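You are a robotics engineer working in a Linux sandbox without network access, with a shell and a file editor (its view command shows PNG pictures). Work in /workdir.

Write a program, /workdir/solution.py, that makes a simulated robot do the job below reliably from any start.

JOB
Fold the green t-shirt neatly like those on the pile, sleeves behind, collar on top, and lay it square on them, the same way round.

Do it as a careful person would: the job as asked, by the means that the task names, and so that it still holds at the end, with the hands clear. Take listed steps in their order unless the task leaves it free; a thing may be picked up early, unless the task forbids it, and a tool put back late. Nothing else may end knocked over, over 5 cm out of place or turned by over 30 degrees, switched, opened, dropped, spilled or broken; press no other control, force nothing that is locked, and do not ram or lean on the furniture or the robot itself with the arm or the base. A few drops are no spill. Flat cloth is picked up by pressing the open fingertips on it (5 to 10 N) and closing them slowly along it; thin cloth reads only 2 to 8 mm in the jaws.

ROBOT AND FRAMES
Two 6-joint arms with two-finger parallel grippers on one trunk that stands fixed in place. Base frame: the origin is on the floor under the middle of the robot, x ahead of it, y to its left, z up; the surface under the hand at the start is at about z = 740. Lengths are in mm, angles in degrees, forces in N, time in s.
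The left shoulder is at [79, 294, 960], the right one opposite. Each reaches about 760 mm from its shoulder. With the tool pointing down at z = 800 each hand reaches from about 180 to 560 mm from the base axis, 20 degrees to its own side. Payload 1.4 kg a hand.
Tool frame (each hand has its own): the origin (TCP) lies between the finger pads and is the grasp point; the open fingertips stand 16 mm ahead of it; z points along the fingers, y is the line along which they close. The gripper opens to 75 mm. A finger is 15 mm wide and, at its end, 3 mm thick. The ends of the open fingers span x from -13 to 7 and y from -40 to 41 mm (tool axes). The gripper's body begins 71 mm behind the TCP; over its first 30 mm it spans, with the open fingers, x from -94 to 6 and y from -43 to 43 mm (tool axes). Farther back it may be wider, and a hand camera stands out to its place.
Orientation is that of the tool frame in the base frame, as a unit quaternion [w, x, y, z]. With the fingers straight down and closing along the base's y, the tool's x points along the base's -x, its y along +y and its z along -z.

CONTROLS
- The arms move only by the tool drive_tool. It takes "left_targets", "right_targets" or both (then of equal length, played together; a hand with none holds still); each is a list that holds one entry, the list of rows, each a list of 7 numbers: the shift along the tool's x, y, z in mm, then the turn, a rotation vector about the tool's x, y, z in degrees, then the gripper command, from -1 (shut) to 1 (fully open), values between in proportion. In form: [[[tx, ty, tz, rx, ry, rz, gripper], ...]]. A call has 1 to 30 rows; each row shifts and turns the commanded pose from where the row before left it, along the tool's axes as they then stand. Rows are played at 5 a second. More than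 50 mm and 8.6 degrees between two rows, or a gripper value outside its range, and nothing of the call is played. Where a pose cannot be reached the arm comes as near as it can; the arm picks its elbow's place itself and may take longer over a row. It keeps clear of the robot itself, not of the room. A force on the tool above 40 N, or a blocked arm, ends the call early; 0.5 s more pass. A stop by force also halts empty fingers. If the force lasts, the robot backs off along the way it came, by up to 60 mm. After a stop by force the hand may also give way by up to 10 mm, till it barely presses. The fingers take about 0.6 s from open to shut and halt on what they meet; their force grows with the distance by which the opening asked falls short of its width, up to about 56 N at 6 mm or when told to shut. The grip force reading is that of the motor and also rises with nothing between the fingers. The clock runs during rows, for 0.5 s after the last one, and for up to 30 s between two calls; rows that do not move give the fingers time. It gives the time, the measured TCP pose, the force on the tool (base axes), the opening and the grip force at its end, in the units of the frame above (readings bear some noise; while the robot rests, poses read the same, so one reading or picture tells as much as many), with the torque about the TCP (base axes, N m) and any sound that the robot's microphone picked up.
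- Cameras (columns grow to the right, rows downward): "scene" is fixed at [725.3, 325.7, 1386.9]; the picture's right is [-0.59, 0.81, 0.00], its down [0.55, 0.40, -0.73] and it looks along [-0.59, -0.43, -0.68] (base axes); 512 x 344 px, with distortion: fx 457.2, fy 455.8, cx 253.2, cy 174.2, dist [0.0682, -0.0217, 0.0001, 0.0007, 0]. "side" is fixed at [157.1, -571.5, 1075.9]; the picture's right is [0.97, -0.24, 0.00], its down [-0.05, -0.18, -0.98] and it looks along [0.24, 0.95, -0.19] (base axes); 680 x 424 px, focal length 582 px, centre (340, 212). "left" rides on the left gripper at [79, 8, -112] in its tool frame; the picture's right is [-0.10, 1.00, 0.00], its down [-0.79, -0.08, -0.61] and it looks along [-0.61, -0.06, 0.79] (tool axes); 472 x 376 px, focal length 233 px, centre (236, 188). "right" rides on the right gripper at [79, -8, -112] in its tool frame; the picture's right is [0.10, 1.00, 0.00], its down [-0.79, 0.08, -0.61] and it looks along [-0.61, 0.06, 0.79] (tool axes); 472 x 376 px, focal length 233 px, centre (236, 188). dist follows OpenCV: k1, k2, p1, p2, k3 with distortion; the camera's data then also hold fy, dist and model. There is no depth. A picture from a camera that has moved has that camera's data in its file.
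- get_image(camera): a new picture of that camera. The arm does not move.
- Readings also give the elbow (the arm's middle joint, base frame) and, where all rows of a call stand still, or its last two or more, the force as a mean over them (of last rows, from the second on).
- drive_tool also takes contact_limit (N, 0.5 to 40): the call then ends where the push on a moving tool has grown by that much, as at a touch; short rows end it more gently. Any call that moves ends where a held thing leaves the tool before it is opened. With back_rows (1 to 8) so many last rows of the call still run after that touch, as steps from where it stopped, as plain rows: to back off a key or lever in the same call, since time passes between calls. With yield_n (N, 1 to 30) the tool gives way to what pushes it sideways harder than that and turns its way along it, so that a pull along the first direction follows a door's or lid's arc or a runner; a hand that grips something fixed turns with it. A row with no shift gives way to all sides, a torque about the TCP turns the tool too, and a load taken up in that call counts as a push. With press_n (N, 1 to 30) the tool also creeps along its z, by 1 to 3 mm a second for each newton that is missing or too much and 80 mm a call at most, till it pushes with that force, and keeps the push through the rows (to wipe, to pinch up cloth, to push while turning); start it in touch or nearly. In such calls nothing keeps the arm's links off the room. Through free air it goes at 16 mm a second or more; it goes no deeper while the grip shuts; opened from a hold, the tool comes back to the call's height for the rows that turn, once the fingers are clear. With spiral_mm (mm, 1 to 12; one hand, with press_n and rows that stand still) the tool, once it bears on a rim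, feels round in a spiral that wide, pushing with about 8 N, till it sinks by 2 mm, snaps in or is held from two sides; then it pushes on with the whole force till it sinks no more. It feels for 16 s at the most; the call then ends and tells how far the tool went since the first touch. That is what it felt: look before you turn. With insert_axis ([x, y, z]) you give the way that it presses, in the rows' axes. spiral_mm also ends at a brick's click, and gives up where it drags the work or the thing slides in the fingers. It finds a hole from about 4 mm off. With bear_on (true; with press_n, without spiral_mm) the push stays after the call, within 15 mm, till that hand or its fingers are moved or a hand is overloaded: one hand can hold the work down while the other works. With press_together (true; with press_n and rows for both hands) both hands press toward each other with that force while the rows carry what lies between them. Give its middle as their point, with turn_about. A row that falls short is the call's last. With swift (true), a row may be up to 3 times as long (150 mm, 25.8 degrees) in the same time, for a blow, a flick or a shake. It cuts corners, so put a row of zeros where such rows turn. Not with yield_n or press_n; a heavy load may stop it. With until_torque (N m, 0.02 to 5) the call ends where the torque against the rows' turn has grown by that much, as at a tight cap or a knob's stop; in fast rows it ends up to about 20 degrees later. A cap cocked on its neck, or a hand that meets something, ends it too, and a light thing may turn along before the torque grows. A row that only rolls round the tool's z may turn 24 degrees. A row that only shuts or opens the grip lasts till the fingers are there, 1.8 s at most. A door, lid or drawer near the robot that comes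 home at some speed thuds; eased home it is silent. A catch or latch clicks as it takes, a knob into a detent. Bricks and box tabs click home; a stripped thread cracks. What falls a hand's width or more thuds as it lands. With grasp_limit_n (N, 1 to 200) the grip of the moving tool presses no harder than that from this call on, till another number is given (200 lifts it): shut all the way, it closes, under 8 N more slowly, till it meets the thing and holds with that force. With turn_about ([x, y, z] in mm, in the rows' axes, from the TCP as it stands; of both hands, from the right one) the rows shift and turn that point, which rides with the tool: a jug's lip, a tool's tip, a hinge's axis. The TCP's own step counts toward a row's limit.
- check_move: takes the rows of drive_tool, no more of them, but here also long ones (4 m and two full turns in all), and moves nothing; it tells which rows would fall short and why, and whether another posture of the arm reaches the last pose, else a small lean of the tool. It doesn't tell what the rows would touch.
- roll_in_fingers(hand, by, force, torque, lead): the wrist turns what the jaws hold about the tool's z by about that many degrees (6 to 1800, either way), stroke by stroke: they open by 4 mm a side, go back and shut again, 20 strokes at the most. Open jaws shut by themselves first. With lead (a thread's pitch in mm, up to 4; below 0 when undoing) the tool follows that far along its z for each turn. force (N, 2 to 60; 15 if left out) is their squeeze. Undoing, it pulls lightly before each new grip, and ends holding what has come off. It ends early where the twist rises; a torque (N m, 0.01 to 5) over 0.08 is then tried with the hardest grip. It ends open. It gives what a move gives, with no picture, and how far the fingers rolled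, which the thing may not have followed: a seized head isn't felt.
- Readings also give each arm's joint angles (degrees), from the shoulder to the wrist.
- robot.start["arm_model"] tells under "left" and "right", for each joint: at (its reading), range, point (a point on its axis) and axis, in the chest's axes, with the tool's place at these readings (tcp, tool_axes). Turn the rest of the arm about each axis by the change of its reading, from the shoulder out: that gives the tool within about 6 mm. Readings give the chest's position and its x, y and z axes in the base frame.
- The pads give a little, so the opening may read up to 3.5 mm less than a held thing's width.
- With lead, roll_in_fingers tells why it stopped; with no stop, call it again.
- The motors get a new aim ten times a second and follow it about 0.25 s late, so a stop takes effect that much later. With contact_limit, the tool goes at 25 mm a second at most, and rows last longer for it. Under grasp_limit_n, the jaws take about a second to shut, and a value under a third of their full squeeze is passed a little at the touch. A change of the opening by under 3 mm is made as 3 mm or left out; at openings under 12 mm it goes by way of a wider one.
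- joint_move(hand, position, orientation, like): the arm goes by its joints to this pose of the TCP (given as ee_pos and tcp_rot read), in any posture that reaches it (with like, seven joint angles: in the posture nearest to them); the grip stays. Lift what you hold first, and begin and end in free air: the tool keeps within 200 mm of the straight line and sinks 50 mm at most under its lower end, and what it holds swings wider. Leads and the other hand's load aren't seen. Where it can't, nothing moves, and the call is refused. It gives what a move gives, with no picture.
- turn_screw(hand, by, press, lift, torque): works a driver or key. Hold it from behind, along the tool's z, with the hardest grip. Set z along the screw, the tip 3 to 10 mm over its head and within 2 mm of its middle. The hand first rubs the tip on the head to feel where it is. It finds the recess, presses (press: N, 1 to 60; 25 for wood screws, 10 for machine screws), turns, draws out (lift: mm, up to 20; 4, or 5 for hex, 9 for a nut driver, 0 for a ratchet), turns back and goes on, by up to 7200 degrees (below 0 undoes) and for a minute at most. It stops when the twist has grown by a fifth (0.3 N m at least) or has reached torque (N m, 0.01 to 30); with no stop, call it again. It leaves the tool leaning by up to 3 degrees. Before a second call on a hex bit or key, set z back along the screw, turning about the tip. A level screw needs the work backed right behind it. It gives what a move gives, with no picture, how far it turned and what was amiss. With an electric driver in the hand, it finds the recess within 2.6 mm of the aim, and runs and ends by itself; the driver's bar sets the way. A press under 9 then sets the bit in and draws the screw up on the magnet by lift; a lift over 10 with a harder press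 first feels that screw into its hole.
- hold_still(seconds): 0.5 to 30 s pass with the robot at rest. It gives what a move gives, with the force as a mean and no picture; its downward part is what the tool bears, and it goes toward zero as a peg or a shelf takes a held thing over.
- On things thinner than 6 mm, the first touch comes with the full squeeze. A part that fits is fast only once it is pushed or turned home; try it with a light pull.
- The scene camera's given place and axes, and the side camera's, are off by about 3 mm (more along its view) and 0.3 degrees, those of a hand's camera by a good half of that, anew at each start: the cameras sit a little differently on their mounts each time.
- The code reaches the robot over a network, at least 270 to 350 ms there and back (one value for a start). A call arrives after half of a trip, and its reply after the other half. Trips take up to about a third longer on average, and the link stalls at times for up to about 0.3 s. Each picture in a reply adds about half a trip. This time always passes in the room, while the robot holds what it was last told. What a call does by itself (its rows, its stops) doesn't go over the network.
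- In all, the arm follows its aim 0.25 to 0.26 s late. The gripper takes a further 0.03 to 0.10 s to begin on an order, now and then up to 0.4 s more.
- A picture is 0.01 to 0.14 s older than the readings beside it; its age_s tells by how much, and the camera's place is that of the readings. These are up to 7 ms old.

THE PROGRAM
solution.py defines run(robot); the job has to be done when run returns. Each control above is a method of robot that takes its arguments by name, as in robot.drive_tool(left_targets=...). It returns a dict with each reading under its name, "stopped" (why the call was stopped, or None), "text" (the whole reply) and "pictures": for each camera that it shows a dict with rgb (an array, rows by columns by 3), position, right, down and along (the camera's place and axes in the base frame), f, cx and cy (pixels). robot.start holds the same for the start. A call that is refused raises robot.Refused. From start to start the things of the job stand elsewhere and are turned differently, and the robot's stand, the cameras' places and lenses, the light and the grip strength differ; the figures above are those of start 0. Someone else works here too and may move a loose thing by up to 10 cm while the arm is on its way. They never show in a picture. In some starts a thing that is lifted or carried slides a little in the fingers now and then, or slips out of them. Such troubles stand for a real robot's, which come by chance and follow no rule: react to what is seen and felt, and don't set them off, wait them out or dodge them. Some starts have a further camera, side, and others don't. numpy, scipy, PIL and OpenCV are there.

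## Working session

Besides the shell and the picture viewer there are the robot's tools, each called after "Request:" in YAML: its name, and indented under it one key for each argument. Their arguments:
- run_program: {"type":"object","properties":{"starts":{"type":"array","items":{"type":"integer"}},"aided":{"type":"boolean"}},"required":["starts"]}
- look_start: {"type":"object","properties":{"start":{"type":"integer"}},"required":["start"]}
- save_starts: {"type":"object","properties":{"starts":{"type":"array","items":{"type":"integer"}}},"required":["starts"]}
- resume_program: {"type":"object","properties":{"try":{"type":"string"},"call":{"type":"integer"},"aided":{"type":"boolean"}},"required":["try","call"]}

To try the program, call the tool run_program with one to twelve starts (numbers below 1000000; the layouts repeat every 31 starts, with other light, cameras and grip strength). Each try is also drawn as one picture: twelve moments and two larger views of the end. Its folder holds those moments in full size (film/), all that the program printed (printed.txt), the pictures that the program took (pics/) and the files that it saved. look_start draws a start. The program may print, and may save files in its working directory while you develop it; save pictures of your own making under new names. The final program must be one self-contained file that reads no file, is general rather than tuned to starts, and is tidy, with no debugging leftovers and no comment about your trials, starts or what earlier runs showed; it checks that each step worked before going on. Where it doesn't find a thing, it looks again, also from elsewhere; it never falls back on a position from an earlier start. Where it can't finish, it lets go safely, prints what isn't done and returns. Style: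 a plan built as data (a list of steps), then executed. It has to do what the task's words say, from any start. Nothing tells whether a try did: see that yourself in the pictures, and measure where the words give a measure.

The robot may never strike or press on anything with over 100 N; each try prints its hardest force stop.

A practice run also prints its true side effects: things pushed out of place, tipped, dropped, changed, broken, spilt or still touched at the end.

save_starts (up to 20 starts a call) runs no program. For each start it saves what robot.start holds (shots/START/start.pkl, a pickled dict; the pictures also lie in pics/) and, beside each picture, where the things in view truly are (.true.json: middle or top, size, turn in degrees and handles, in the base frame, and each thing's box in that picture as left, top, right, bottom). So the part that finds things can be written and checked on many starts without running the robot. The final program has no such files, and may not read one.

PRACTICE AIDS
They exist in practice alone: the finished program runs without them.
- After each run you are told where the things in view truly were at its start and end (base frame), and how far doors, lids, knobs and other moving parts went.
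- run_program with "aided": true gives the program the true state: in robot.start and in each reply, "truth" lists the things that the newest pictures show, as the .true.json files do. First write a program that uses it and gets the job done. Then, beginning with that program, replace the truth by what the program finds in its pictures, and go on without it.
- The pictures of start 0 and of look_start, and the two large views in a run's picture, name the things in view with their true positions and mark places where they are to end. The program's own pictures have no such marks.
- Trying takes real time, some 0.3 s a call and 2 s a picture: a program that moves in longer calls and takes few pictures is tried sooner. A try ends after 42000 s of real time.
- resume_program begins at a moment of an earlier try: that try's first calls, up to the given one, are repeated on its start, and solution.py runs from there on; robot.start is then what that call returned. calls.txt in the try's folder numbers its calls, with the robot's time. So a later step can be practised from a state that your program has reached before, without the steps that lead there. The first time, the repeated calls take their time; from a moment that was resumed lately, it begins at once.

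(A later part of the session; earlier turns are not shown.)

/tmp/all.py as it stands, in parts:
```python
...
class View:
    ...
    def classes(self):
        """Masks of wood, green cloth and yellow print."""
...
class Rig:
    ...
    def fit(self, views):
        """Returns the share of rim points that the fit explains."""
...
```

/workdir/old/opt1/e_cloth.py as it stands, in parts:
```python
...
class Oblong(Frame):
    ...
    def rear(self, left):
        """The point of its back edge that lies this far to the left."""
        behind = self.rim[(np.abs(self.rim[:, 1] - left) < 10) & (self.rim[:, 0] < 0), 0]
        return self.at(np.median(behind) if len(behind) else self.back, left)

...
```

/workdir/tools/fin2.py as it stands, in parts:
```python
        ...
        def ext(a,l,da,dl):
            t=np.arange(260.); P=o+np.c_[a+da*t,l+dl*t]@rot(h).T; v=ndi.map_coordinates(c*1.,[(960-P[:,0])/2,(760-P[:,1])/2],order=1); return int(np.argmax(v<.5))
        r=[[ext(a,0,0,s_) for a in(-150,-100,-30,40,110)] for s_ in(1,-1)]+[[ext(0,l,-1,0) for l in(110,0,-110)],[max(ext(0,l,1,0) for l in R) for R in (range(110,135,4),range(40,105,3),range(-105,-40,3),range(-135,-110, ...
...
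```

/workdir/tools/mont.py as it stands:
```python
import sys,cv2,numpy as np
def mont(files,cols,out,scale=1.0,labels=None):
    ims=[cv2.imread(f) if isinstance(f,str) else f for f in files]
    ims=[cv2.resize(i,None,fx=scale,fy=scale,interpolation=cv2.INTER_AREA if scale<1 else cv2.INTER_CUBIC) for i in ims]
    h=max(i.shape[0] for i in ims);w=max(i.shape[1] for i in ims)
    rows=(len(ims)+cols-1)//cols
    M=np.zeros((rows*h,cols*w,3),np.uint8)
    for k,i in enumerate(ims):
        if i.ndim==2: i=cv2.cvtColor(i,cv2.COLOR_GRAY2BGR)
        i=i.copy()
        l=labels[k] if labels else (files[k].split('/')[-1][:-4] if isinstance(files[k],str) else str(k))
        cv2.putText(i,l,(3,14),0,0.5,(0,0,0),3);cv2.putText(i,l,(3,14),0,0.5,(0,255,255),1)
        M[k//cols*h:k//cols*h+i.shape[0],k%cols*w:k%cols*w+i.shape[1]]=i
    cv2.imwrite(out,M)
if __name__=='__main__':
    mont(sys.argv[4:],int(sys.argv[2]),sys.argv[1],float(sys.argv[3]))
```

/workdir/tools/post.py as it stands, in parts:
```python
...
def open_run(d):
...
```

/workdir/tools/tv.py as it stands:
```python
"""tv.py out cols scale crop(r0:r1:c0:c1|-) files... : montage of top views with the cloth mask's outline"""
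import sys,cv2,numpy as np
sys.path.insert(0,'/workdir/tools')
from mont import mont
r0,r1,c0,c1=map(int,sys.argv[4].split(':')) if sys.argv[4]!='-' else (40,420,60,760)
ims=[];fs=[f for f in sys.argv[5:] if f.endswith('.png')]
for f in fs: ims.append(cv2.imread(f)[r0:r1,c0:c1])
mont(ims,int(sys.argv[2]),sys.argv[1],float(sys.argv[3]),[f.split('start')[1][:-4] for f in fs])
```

```bash
cd /workdir && cat > tools/ev.sh <<'E'
#!/bin/bash
cd /workdir; D=(runs/$1_*); (python3 tools/post.py ${D[@]:0:6} & python3 tools/post.py ${D[@]:6}; wait); python3 tools/fin2.py ${D[@]}; (python3 tools/rear.py ${D[@]:0:6} & python3 tools/rear.py ${D[@]:6}; wait) | sort
E
chmod +x tools/ev.sh; sed -i 's/t=np.arange(260.); P=o/t=np.arange(100,260.); P=o/; s/return int(np.argmax(v<.5))/return 100+int(np.argmax(v<.5))/' tools/fin2.py; tools/ev.sh 061
```

```text
806 L [-2, 0, 4, 4, 2] R [4, 10, 4, 8, 0] rear [26, 10, 2] front [-5, -3, 2, 9] | home 2 11 -5 size 352x291 pushes 3
807 L [5, 4, 3, 3, 2] R [4, 4, 5, 6, 2] rear [17, 8, 10] front [2, -2, -5, -5] | home -13 -3 0 size 353x292 pushes 5
814 L [0, -2, 0, 0, 2] R [1, 4, 2, 0, 4] rear [12, 1, -2] front [14, 9, 5, 0] | home -30 -6 3 size 353x281 pushes 4
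819 L [-2, -1, -1, -2, -2] R [0, 10, 5, 6, 6] rear [10, 6, 2] front [16, 13, 9, 16] | home -14 -3 0 size 363x288 pushes 3
826 L [0, 0, 0, -2, 0] R [9, 13, 2, 4, 2] rear [13, 4, -1] front [2, -4, 0, 4] | home -1 5 1 size 344x286 pushes 3
834 L [-2, -4, 0, 0, 0] R [4, 2, 8, 9, 8] rear [12, 4, -1] front [26, 16, 7, 3] | home -7 0 3 size 358x284 pushes 5
835 L [0, 2, 0, 0, 0] R [4, 4, -2, -2, -2] rear [12, 3, 0] front [7, 3, 5, 7] | home 8 13 -2 size 345x280 pushes 3
839 L [12, 17, 18, 16, 21] R [-37, -38, -31, -35, -34] rear [14, 4, -8] front [26, 9, 9, -5] | home 1 0 -2 size 357x282 pushes 3
852 L [0, 0, 0, 0, -2] R [16, 18, 10, 8, 2] rear [20, 12, 11] front [2, 3, -3, 6] | home 11 -6 -4 size 358x293 pushes 2
857 L [-1, 33, 4, 4, 6] R [7, 6, 12, 10, 8] rear [2, 10, 19] front [6, 2, 2, 2] | home -19 -10 7 size 357x288 pushes 3
861 L [0, 0, 0, 0, 0] R [0, 7, -1, -3, 6] rear [22, 6, -2] front [-1, -10, -8, -3] | home -4 11 -5 size 340x278 pushes 3
892 L [0, 32, 2, 0, 2] R [-2, 4, 0, 4, 4] rear [12, 2, -4] front [14, 11, 9, 15] | home -7 13 0 size 356x280 pushes 2
bare [141, 136, 139, 140, 140, 145, 144, 141, 141, 139, 173, 175, 174, 150, 171, 176, 157]
mean [1, 7, 2, 2, 3, 1, 4, 1, 1, 0, 14, 6, 2, 9, 4, 3, 4]
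sd   [4, 13, 5, 5, 6, 12, 13, 11, 12, 11, 6, 3, 7, 10, 7, 5, 7]
061 806 P [475,-207,-1] back [99,97,90] n -6 fr [238,237] OVER [26,10,2] [-4,-6,2,8] [6,0] text [-92,-9,1]
061 835 P [438,-219,-10] back [95,92,84] n -20 fr [221,242] OVER [14,2,1] [8,3,4,7] [4,0] text [-85,-1,1]
061 839 P [453,-196,-12] back [95,94,93] n -4 fr [243,238] OVER [11,5,8] [17,7,10,8] [-6,-2] text [-82,7,-1]
061 852 P [438,-210,-4] back [90,92,86] n -18 fr [230,238] OVER [18,12,10] [2,3,-2,5] [20,2] text [-93,-15,1]
061 857 P [442,-176,-12] back [99,94,86] n -14 fr [223,238] OVER [2,10,17] [5,1,1,2] [5,8] text [-87,-4,2]
061 861 P [462,-185,3] back [79,84,81] n -8 fr [236,249] OVER [20,4,-2] [-2,-10,-6,-2] [2,6] text [-96,-2,3]
061 892 P [450,-215,-9] back [92,91,88] n -10 fr [246,247] OVER [12,2,-2] [16,10,9,13] [0,2] text [-88,-5,4]Traceback (most recent call last):
  File "/workdir/tools/rear.py", line 35, in <module>
    r=one(d); print(d[-12:-9],d[-3:],'P',R(r['pile']),'back',R(r['back']),'n',r['neck'],'fr',R(r['front']),'OVER',R(r['over'][:3]),R(r['over'][3:7]),R(r['over'][7:]),'text',R(r['text']),*(['sp',r['span'],R(r['hands'][1]),R(r['hands'][2][0]),R(r['pinch'])] if 'span' in r else []),flush=True)
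  File "/workdir/tools/rear.py", line 22, in one
    bare=TopView(V,rig.table,776).cloth; P=find_pile(bare&footprint(Frame((460,-200),0).box(520,420))); ts=TopView(W,rig.table,790); stack=ts.cloth
                                           ~~~~~~~~~^^^^^^^^^^^^^^^^^^^^^^^^^^^^^^^^^^^^^^^^^^^^^^^^^^
  File "<string>", line 796, in find_pile
sol.Again: the pile is not in sight
```

View /workdir/v/b.png

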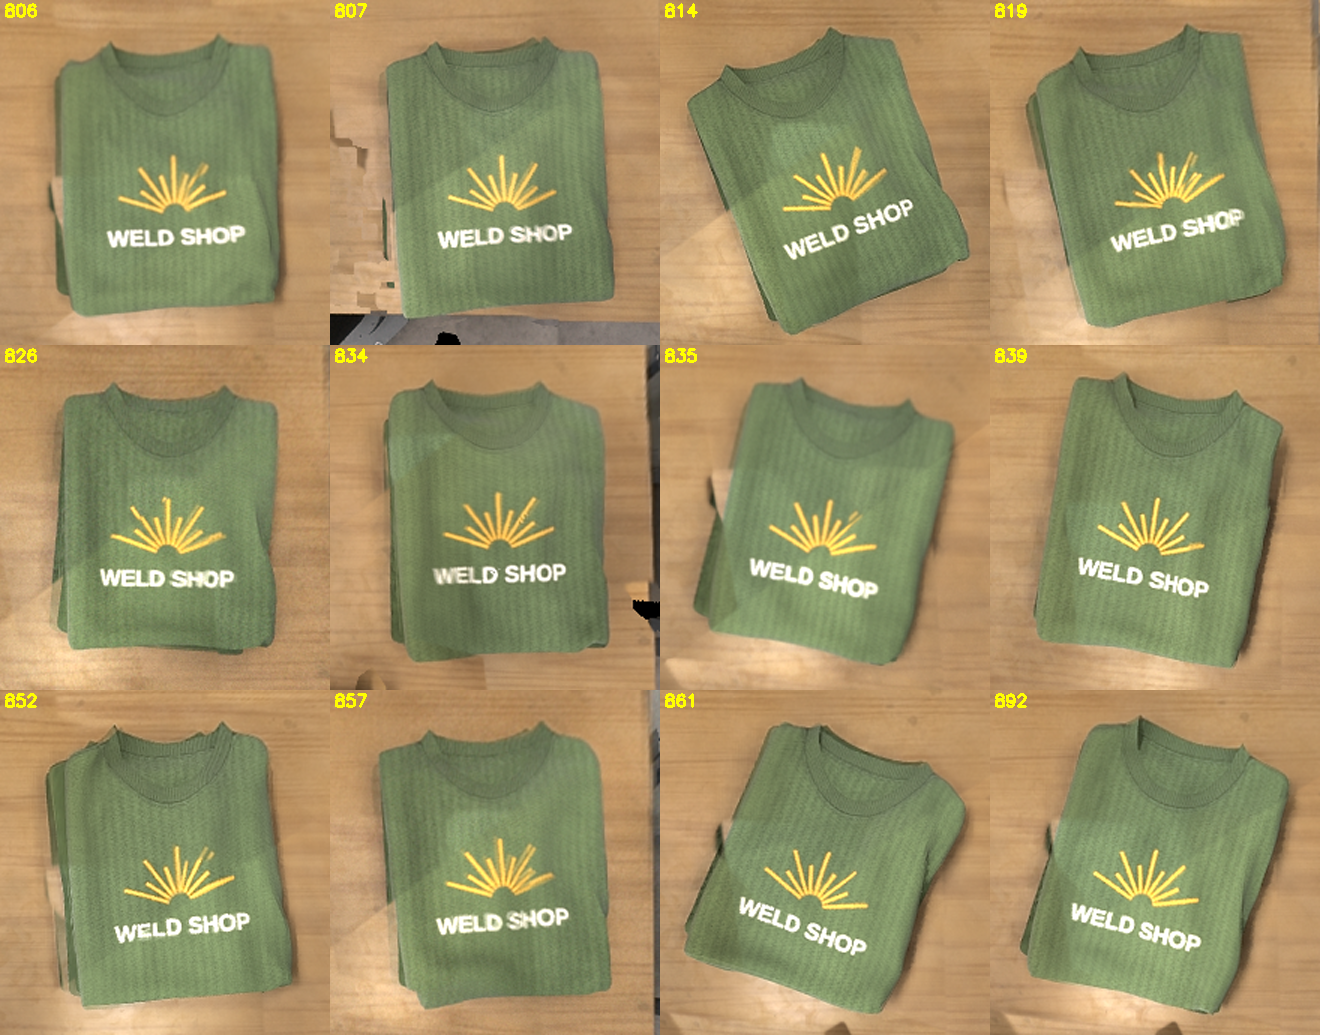

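```bash
cd /workdir && for k in 807 839 861 806; do echo == $k; cat runs/061_start$k/post.txt; done; python3 tools/tv.py v/c.png 4 .8 110:400:230:730 $(ls runs/061_start807/top*_x.png | tail -3) $(ls runs/061_start807/top*_stack.png | head -1) $(ls runs/061_start839/top*_x.png | tail -6) $(ls runs/061_start839/top*_stack.png | head -2) $(ls runs/061_start861/top*_x.png | tail -3) $(ls runs/061_start861/top*_stack.png | head -1) $(ls runs/061_start806/top*_x.png | tail -3) $(ls runs/061_start806/top*_stack.png | head -1)
```

```text
== 807
0 c32 x pile [412, -483] 1 L347 W285 neck6 fill0.97
1 c56 x pile [412, -484] 1 L346 W282 neck7 fill0.97
2 c87 x pile [412, -483] 1 L347 W283 neck7 fill0.97
3 c108 x pile [412, -483] 1 L347 W284 neck6 fill0.97
4 c140 x pile [413, -483] 1 L348 W283 neck5 fill0.97
5 c167 x pile [414, -432] 3 L348 W287 neck-2 fill0.96
6 c191 x pile [438, -198] -13 L347 W286 neck2 fill0.97
7 c234 stack pile [431, -197] -13 L352 W293 neck-2 fill0.98
8 c251 stack pile [431, -197] -13 L353 W293 neck-2 fill0.98
9 c288 stack pile [430, -313] -10 L353 W290 neck-9 fill0.97
10 c315 stack pile [414, -387] -24 L351 W293 neck1 fill0.97
11 c342 stack pile [399, -452] -3 L353 W297 neck-3 fill0.98
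12 c369 stack pile [399, -486] 1 L353 W292 neck4 fill0.98
== 839
0 c32 x pile [438, -369] -8 L344 W280 neck3 fill0.97
1 c57 x pile [420, -420] -4 L344 W300 neck-9 fill0.97
2 c81 x pile [412, -490] -9 L344 W300 neck-6 fill0.97
3 c104 x pile [414, -487] -12 L344 W307 neck-3 fill0.96
4 c135 x pile [523, 85] 85 L615 W408 neck7 fill0.98
5 c156 x pile [455, 80] -90 L652 W437 neck28 fill0.97
6 c187 x pile [412, -490] -9 L343 W300 neck-7 fill0.96
7 c214 x pile [419, -441] -8 L343 W301 neck-12 fill0.97
8 c238 x pile [446, -220] -11 L344 W300 neck-11 fill0.96
9 c265 x Again('the pile is not in sight')
10 c304 stack pile [452, -194] -11 L358 W283 neck-3 fill0.97
11 c332 stack pile [459, -288] -10 L358 W285 neck-1 fill0.97
12 c359 stack pile [445, -353] -16 L358 W282 neck0 fill0.97
13 c386 stack pile [439, -369] -10 L357 W282 neck-0 fill0.97
== 861
0 c32 x pile [427, -394] -18 L344 W277 neck5 fill0.97
1 c56 x pile [427, -394] -18 L344 W277 neck5 fill0.97
2 c87 x pile [528, 156] 82 L615 W401 neck-39 fill0.98
3 c108 x pile [427, -394] -17 L344 W277 neck7 fill0.97
4 c139 x pile [427, -393] -17 L344 W278 neck5 fill0.97
5 c166 x pile [444, -326] -9 L344 W275 neck4 fill0.98
6 c190 x pile [462, -184] 3 L346 W274 neck-0 fill0.97
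7 c229 stack pile [456, -185] 4 L341 W275 neck-3 fill0.99
8 c257 stack pile [448, -265] -25 L340 W277 neck-1 fill0.99
9 c284 stack pile [438, -329] -11 L340 W276 neck2 fill0.99
10 c311 stack pile [423, -383] -23 L340 W278 neck-1 fill0.99
== 806
0 c32 x pile [492, -438] 6 L347 W276 neck2 fill0.97
1 c56 x pile [492, -438] 6 L346 W276 neck2 fill0.97
2 c87 x pile [533, 83] 81 L611 W383 neck2 fill1.01
3 c108 x pile [492, -438] 6 L347 W276 neck1 fill0.97
4 c140 x pile [491, -438] 6 L347 W275 neck1 fill0.97
5 c167 x pile [482, -377] 6 L346 W277 neck3 fill0.97
6 c191 x pile [474, -207] -1 L345 W275 neck3 fill0.97
7 c230 stack pile [470, -209] -0 L353 W284 neck4 fill0.97
8 c258 stack pile [493, -308] 2 L352 W283 neck2 fill0.97
9 c285 stack pile [494, -355] -19 L352 W283 neck3 fill0.97
10 c312 stack pile [494, -427] 1 L352 W291 neck1 fill0.97
```

View /workdir/v/c.png

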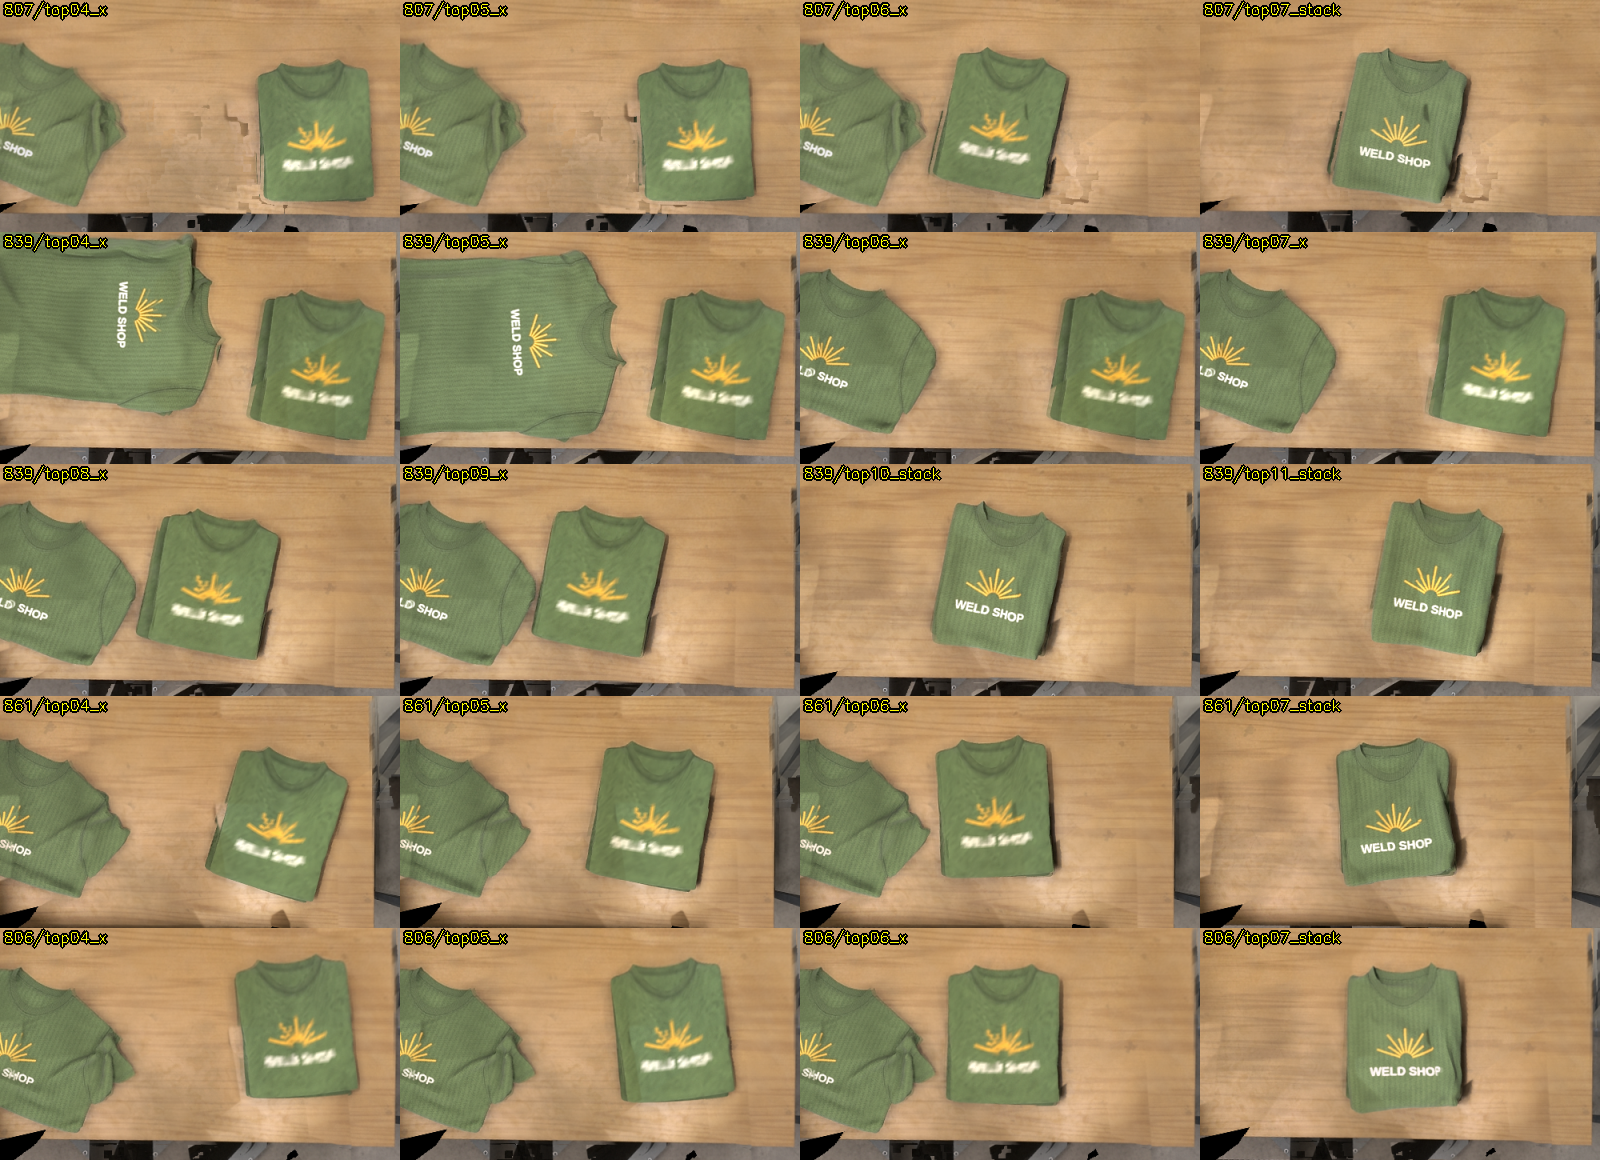

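```bash
cd /workdir && sed -i 's/P=find_pile(bare&footprint(Frame((460,-200),0).box(520,420))); ts=TopView(W,rig.table,790); stack=ts.cloth/ts=TopView(W,rig.table,790); stack=ts.cloth; P=find_pile(bare\&footprint(find_pile(stack).outline(25)))/' tools/rear.py && python3 tools/rear.py runs/061* && cat > /tmp/r2.py <<'E'
import sys; sys.path.insert(0,'tools'); from reg import *
feats['ph+']=np.clip(P[:,2]+10,0,None)
for n,y in [('rearL',O[:,0]+extra+.85*dA),('rearM',O[:,1]+extra+.47*dA),('rearR',O[:,2]+extra),('frontL',O[:,3]-extra-.88*dA),('peakL',O[:,4]-extra-.7*dA),('peakR',O[:,5]-extra),('frontR',O[:,6]-extra),('text',T[:,0]-extra-.47*dA),('Rrear',O[:,7]),('Rfront',O[:,8])]:
    print(n,'%.1f %s'%fit(y,['skew','half','neck','px','lead','below','ph+']))
m=run>=58; print(O[m].mean(0).round(1),O[m].std(0).round(1)); print(np.round(P[m,2]).astype(int))
E
python3 /tmp/r2.py; cat > /tmp/col.py <<'E'
import sys,glob; sys.path.insert(0,'/workdir/tools'); from post import *; from mont import mont
rig,S=open_run('runs/061_start807'); print(rig.wood); V=S[6][1](); ims=[]
for v in [V[i] for i in (0,1,3,6,8,9)]:
    w,g,y=v.classes(); ims.append(v.rgb[...,::-1].copy()); ims.append(np.uint8(np.dstack([y*255,g*255,w*255])))
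mont(ims,4,'v/c.png',.8,['']*len(ims))
E
python3 /tmp/col.py
```

```text
061 806 P [475,-207,-1] back [99,97,90] n -6 fr [238,237] OVER [26,10,2] [-4,-6,2,8] [6,0] text [-92,-9,1]
061 807 P [437,-215,-14] back [0,0,0] n -36 fr [0,0] OVER [19,10,11] [0,-3,-6,-5] [39,23] text [-92,6,3]
061 814 P [443,-177,-6] back [97,95,89] n -14 fr [229,247] OVER [11,2,-2] [13,8,6,2] [4,2] text [-80,-1,0]
061 819 P [459,-186,-2] back [97,103,98] n -4 fr [240,244] OVER [12,6,4] [14,14,9,15] [6,5] text [-80,-9,-1]
061 826 P [447,-220,-12] back [95,93,89] n -10 fr [236,240] OVER [14,6,1] [3,-4,-1,2] [9,2] text [-88,-7,2]
061 834 P [440,-221,-11] back [102,103,97] n -6 fr [217,241] OVER [12,5,0] [25,14,8,4] [3,9] text [-74,-2,0]
061 835 P [438,-219,-10] back [95,92,84] n -20 fr [221,242] OVER [14,2,1] [8,3,4,7] [4,0] text [-85,-1,1]
061 839 P [453,-196,-12] back [95,94,93] n -4 fr [243,238] OVER [11,5,8] [17,7,10,8] [-6,-2] text [-82,7,-1]
061 852 P [438,-210,-4] back [90,92,86] n -18 fr [230,238] OVER [18,12,10] [2,3,-2,5] [20,2] text [-93,-15,1]
061 857 P [442,-176,-12] back [99,94,86] n -14 fr [223,238] OVER [2,10,17] [5,1,1,2] [5,8] text [-87,-4,2]
061 861 P [462,-185,3] back [79,84,81] n -8 fr [236,249] OVER [20,4,-2] [-2,-10,-6,-2] [2,6] text [-96,-2,3]
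061 892 P [450,-215,-9] back [92,91,88] n -10 fr [246,247] OVER [12,2,-2] [16,10,9,13] [0,2] text [-88,-5,4]
rearL 9.7 c 14.61±1.26 dev -5.75±3.00 skew 1.17±0.18 half 2.40±0.81 neck -0.43±0.15 px 0.06±0.05 lead -0.83±0.30 below 0.06±0.09 ph+ 0.77±0.38
rearM 7.4 c 6.73±0.86 dev -10.56±2.04 skew 0.77±0.12 half 2.61±0.55 neck -0.26±0.10 px 0.09±0.03 lead -0.45±0.20 below 0.04±0.06 ph+ 0.29±0.26
rearR 5.8 c 4.84±0.73 dev -12.05±1.73 skew 0.41±0.10 half 2.97±0.47 neck -0.09±0.09 px 0.06±0.03 lead -0.42±0.17 below -0.04±0.05 ph+ 0.09±0.22
frontL 9.2 c 6.96±1.22 dev -17.03±2.90 skew -0.61±0.17 half -2.57±0.78 neck 0.17±0.15 px -0.09±0.04 lead 0.70±0.29 below 0.15±0.09 ph+ -0.55±0.36
peakL 8.2 c 1.61±1.10 dev -16.86±2.62 skew -0.38±0.16 half -1.74±0.71 neck 0.07±0.13 px -0.07±0.04 lead 0.56±0.26 below 0.14±0.08 ph+ -0.27±0.33
peakR 6.3 c 3.65±0.85 dev -19.02±2.01 skew -0.40±0.12 half -2.53±0.54 neck 0.01±0.10 px -0.10±0.03 lead -0.00±0.20 below 0.14±0.06 ph+ -0.23±0.25
frontR 6.5 c 3.21±0.92 dev -13.79±2.19 skew -0.20±0.13 half -1.54±0.59 neck 0.07±0.11 px -0.09±0.03 lead 0.36±0.22 below 0.09±0.07 ph+ 0.08±0.27
text 7.2 c -85.70±0.88 dev 0.43±2.07 skew -0.55±0.12 half -3.06±0.56 neck 0.12±0.11 px -0.03±0.03 lead 0.40±0.21 below 0.12±0.06 ph+ -0.64±0.26
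Rrear 5.9 c 7.13±0.74 dev -1.21±1.75 skew 0.25±0.10 half 1.66±0.47 neck -0.15±0.09 px 0.01±0.03 lead -0.57±0.17 below -0.29±0.05 ph+ 0.08±0.22
Rfront 5.1 c 3.23±0.75 dev -1.09±1.78 skew 0.14±0.11 half -0.16±0.48 neck -0.05±0.09 px 0.03±0.03 lead 0.25±0.18 below -0.16±0.05 ph+ -0.58±0.22
[10.6  3.7  2.2 11.8  5.9  5.3  6.9  6.4  4.6] [8.7 5.1 5.3 8.7 7.7 6.1 5.7 8.5 5.1]
[ -9  -9 -18 -14 -12  -9 -15 -11 -10 -14  -3  -1 -14  -6  -2 -12 -11 -10
 -12  -4 -12   3  -9]
{'left': (0.22532212734222412, -0.3689136803150177)}
```

View /workdir/v/c.png

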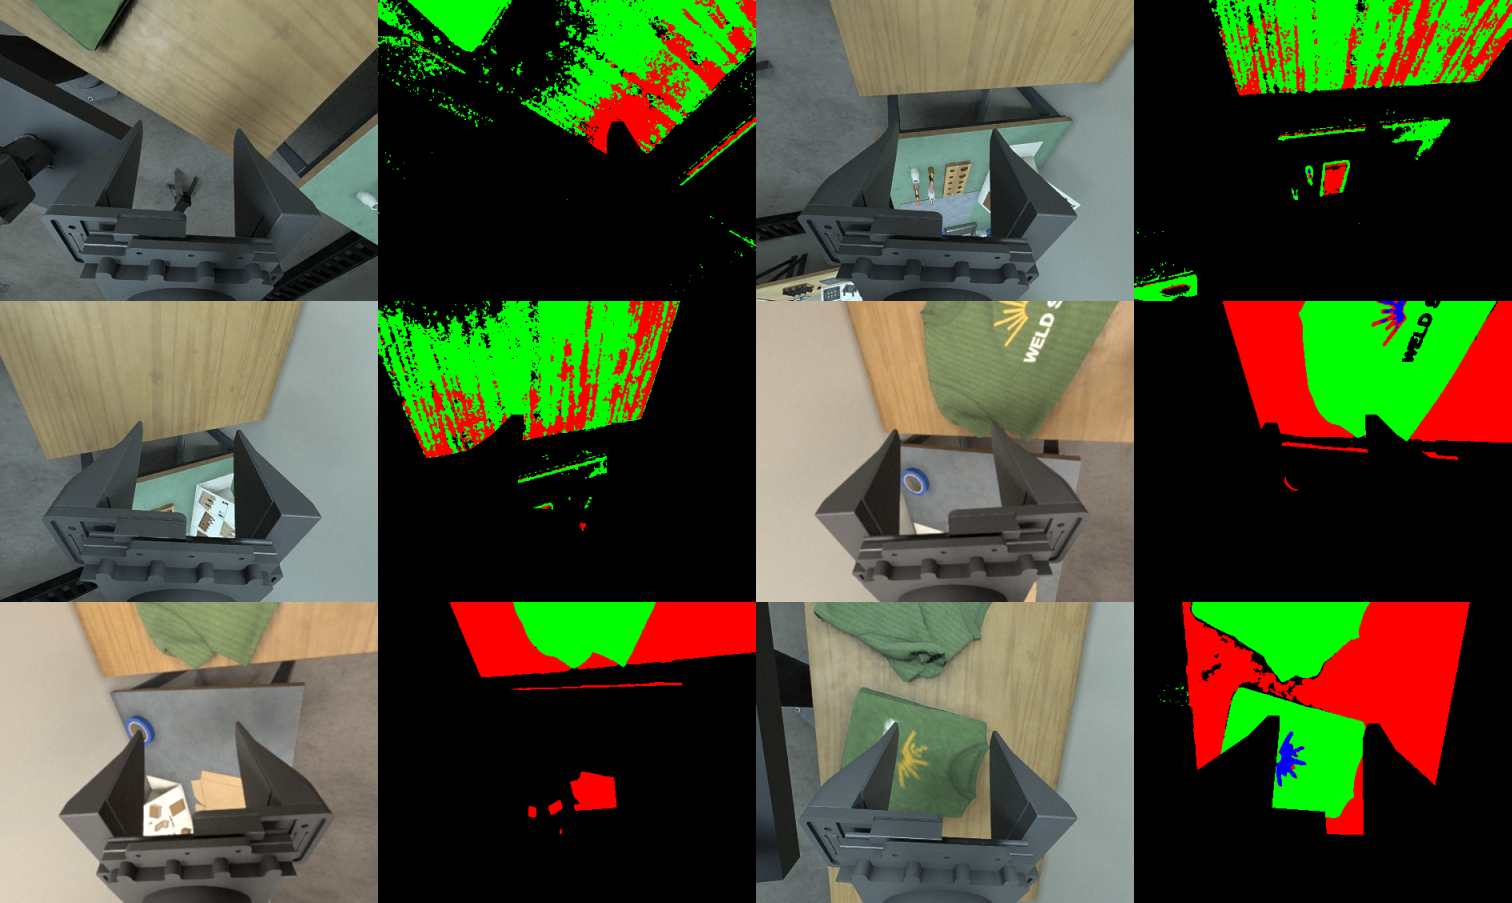

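```bash
cd /workdir; ls; wc -l src/*.py solution.py; cmp solution.py old/final059.py && echo same
```

```text
__pycache__
exp
layouts.pkl
old
pics
runs
shapes.pkl
shots
solution.py
src
start0
tools
v
   144 src/a_kin.py
   250 src/c_eyes.py
   197 src/d_arms.py
   157 src/dev.py
   206 src/e_cloth.py
   187 src/f_hands.py
   129 src/g_routes.py
   359 src/h_job.py
    56 src/i_plan.py
  1528 solution.py
  3213 total
same
```

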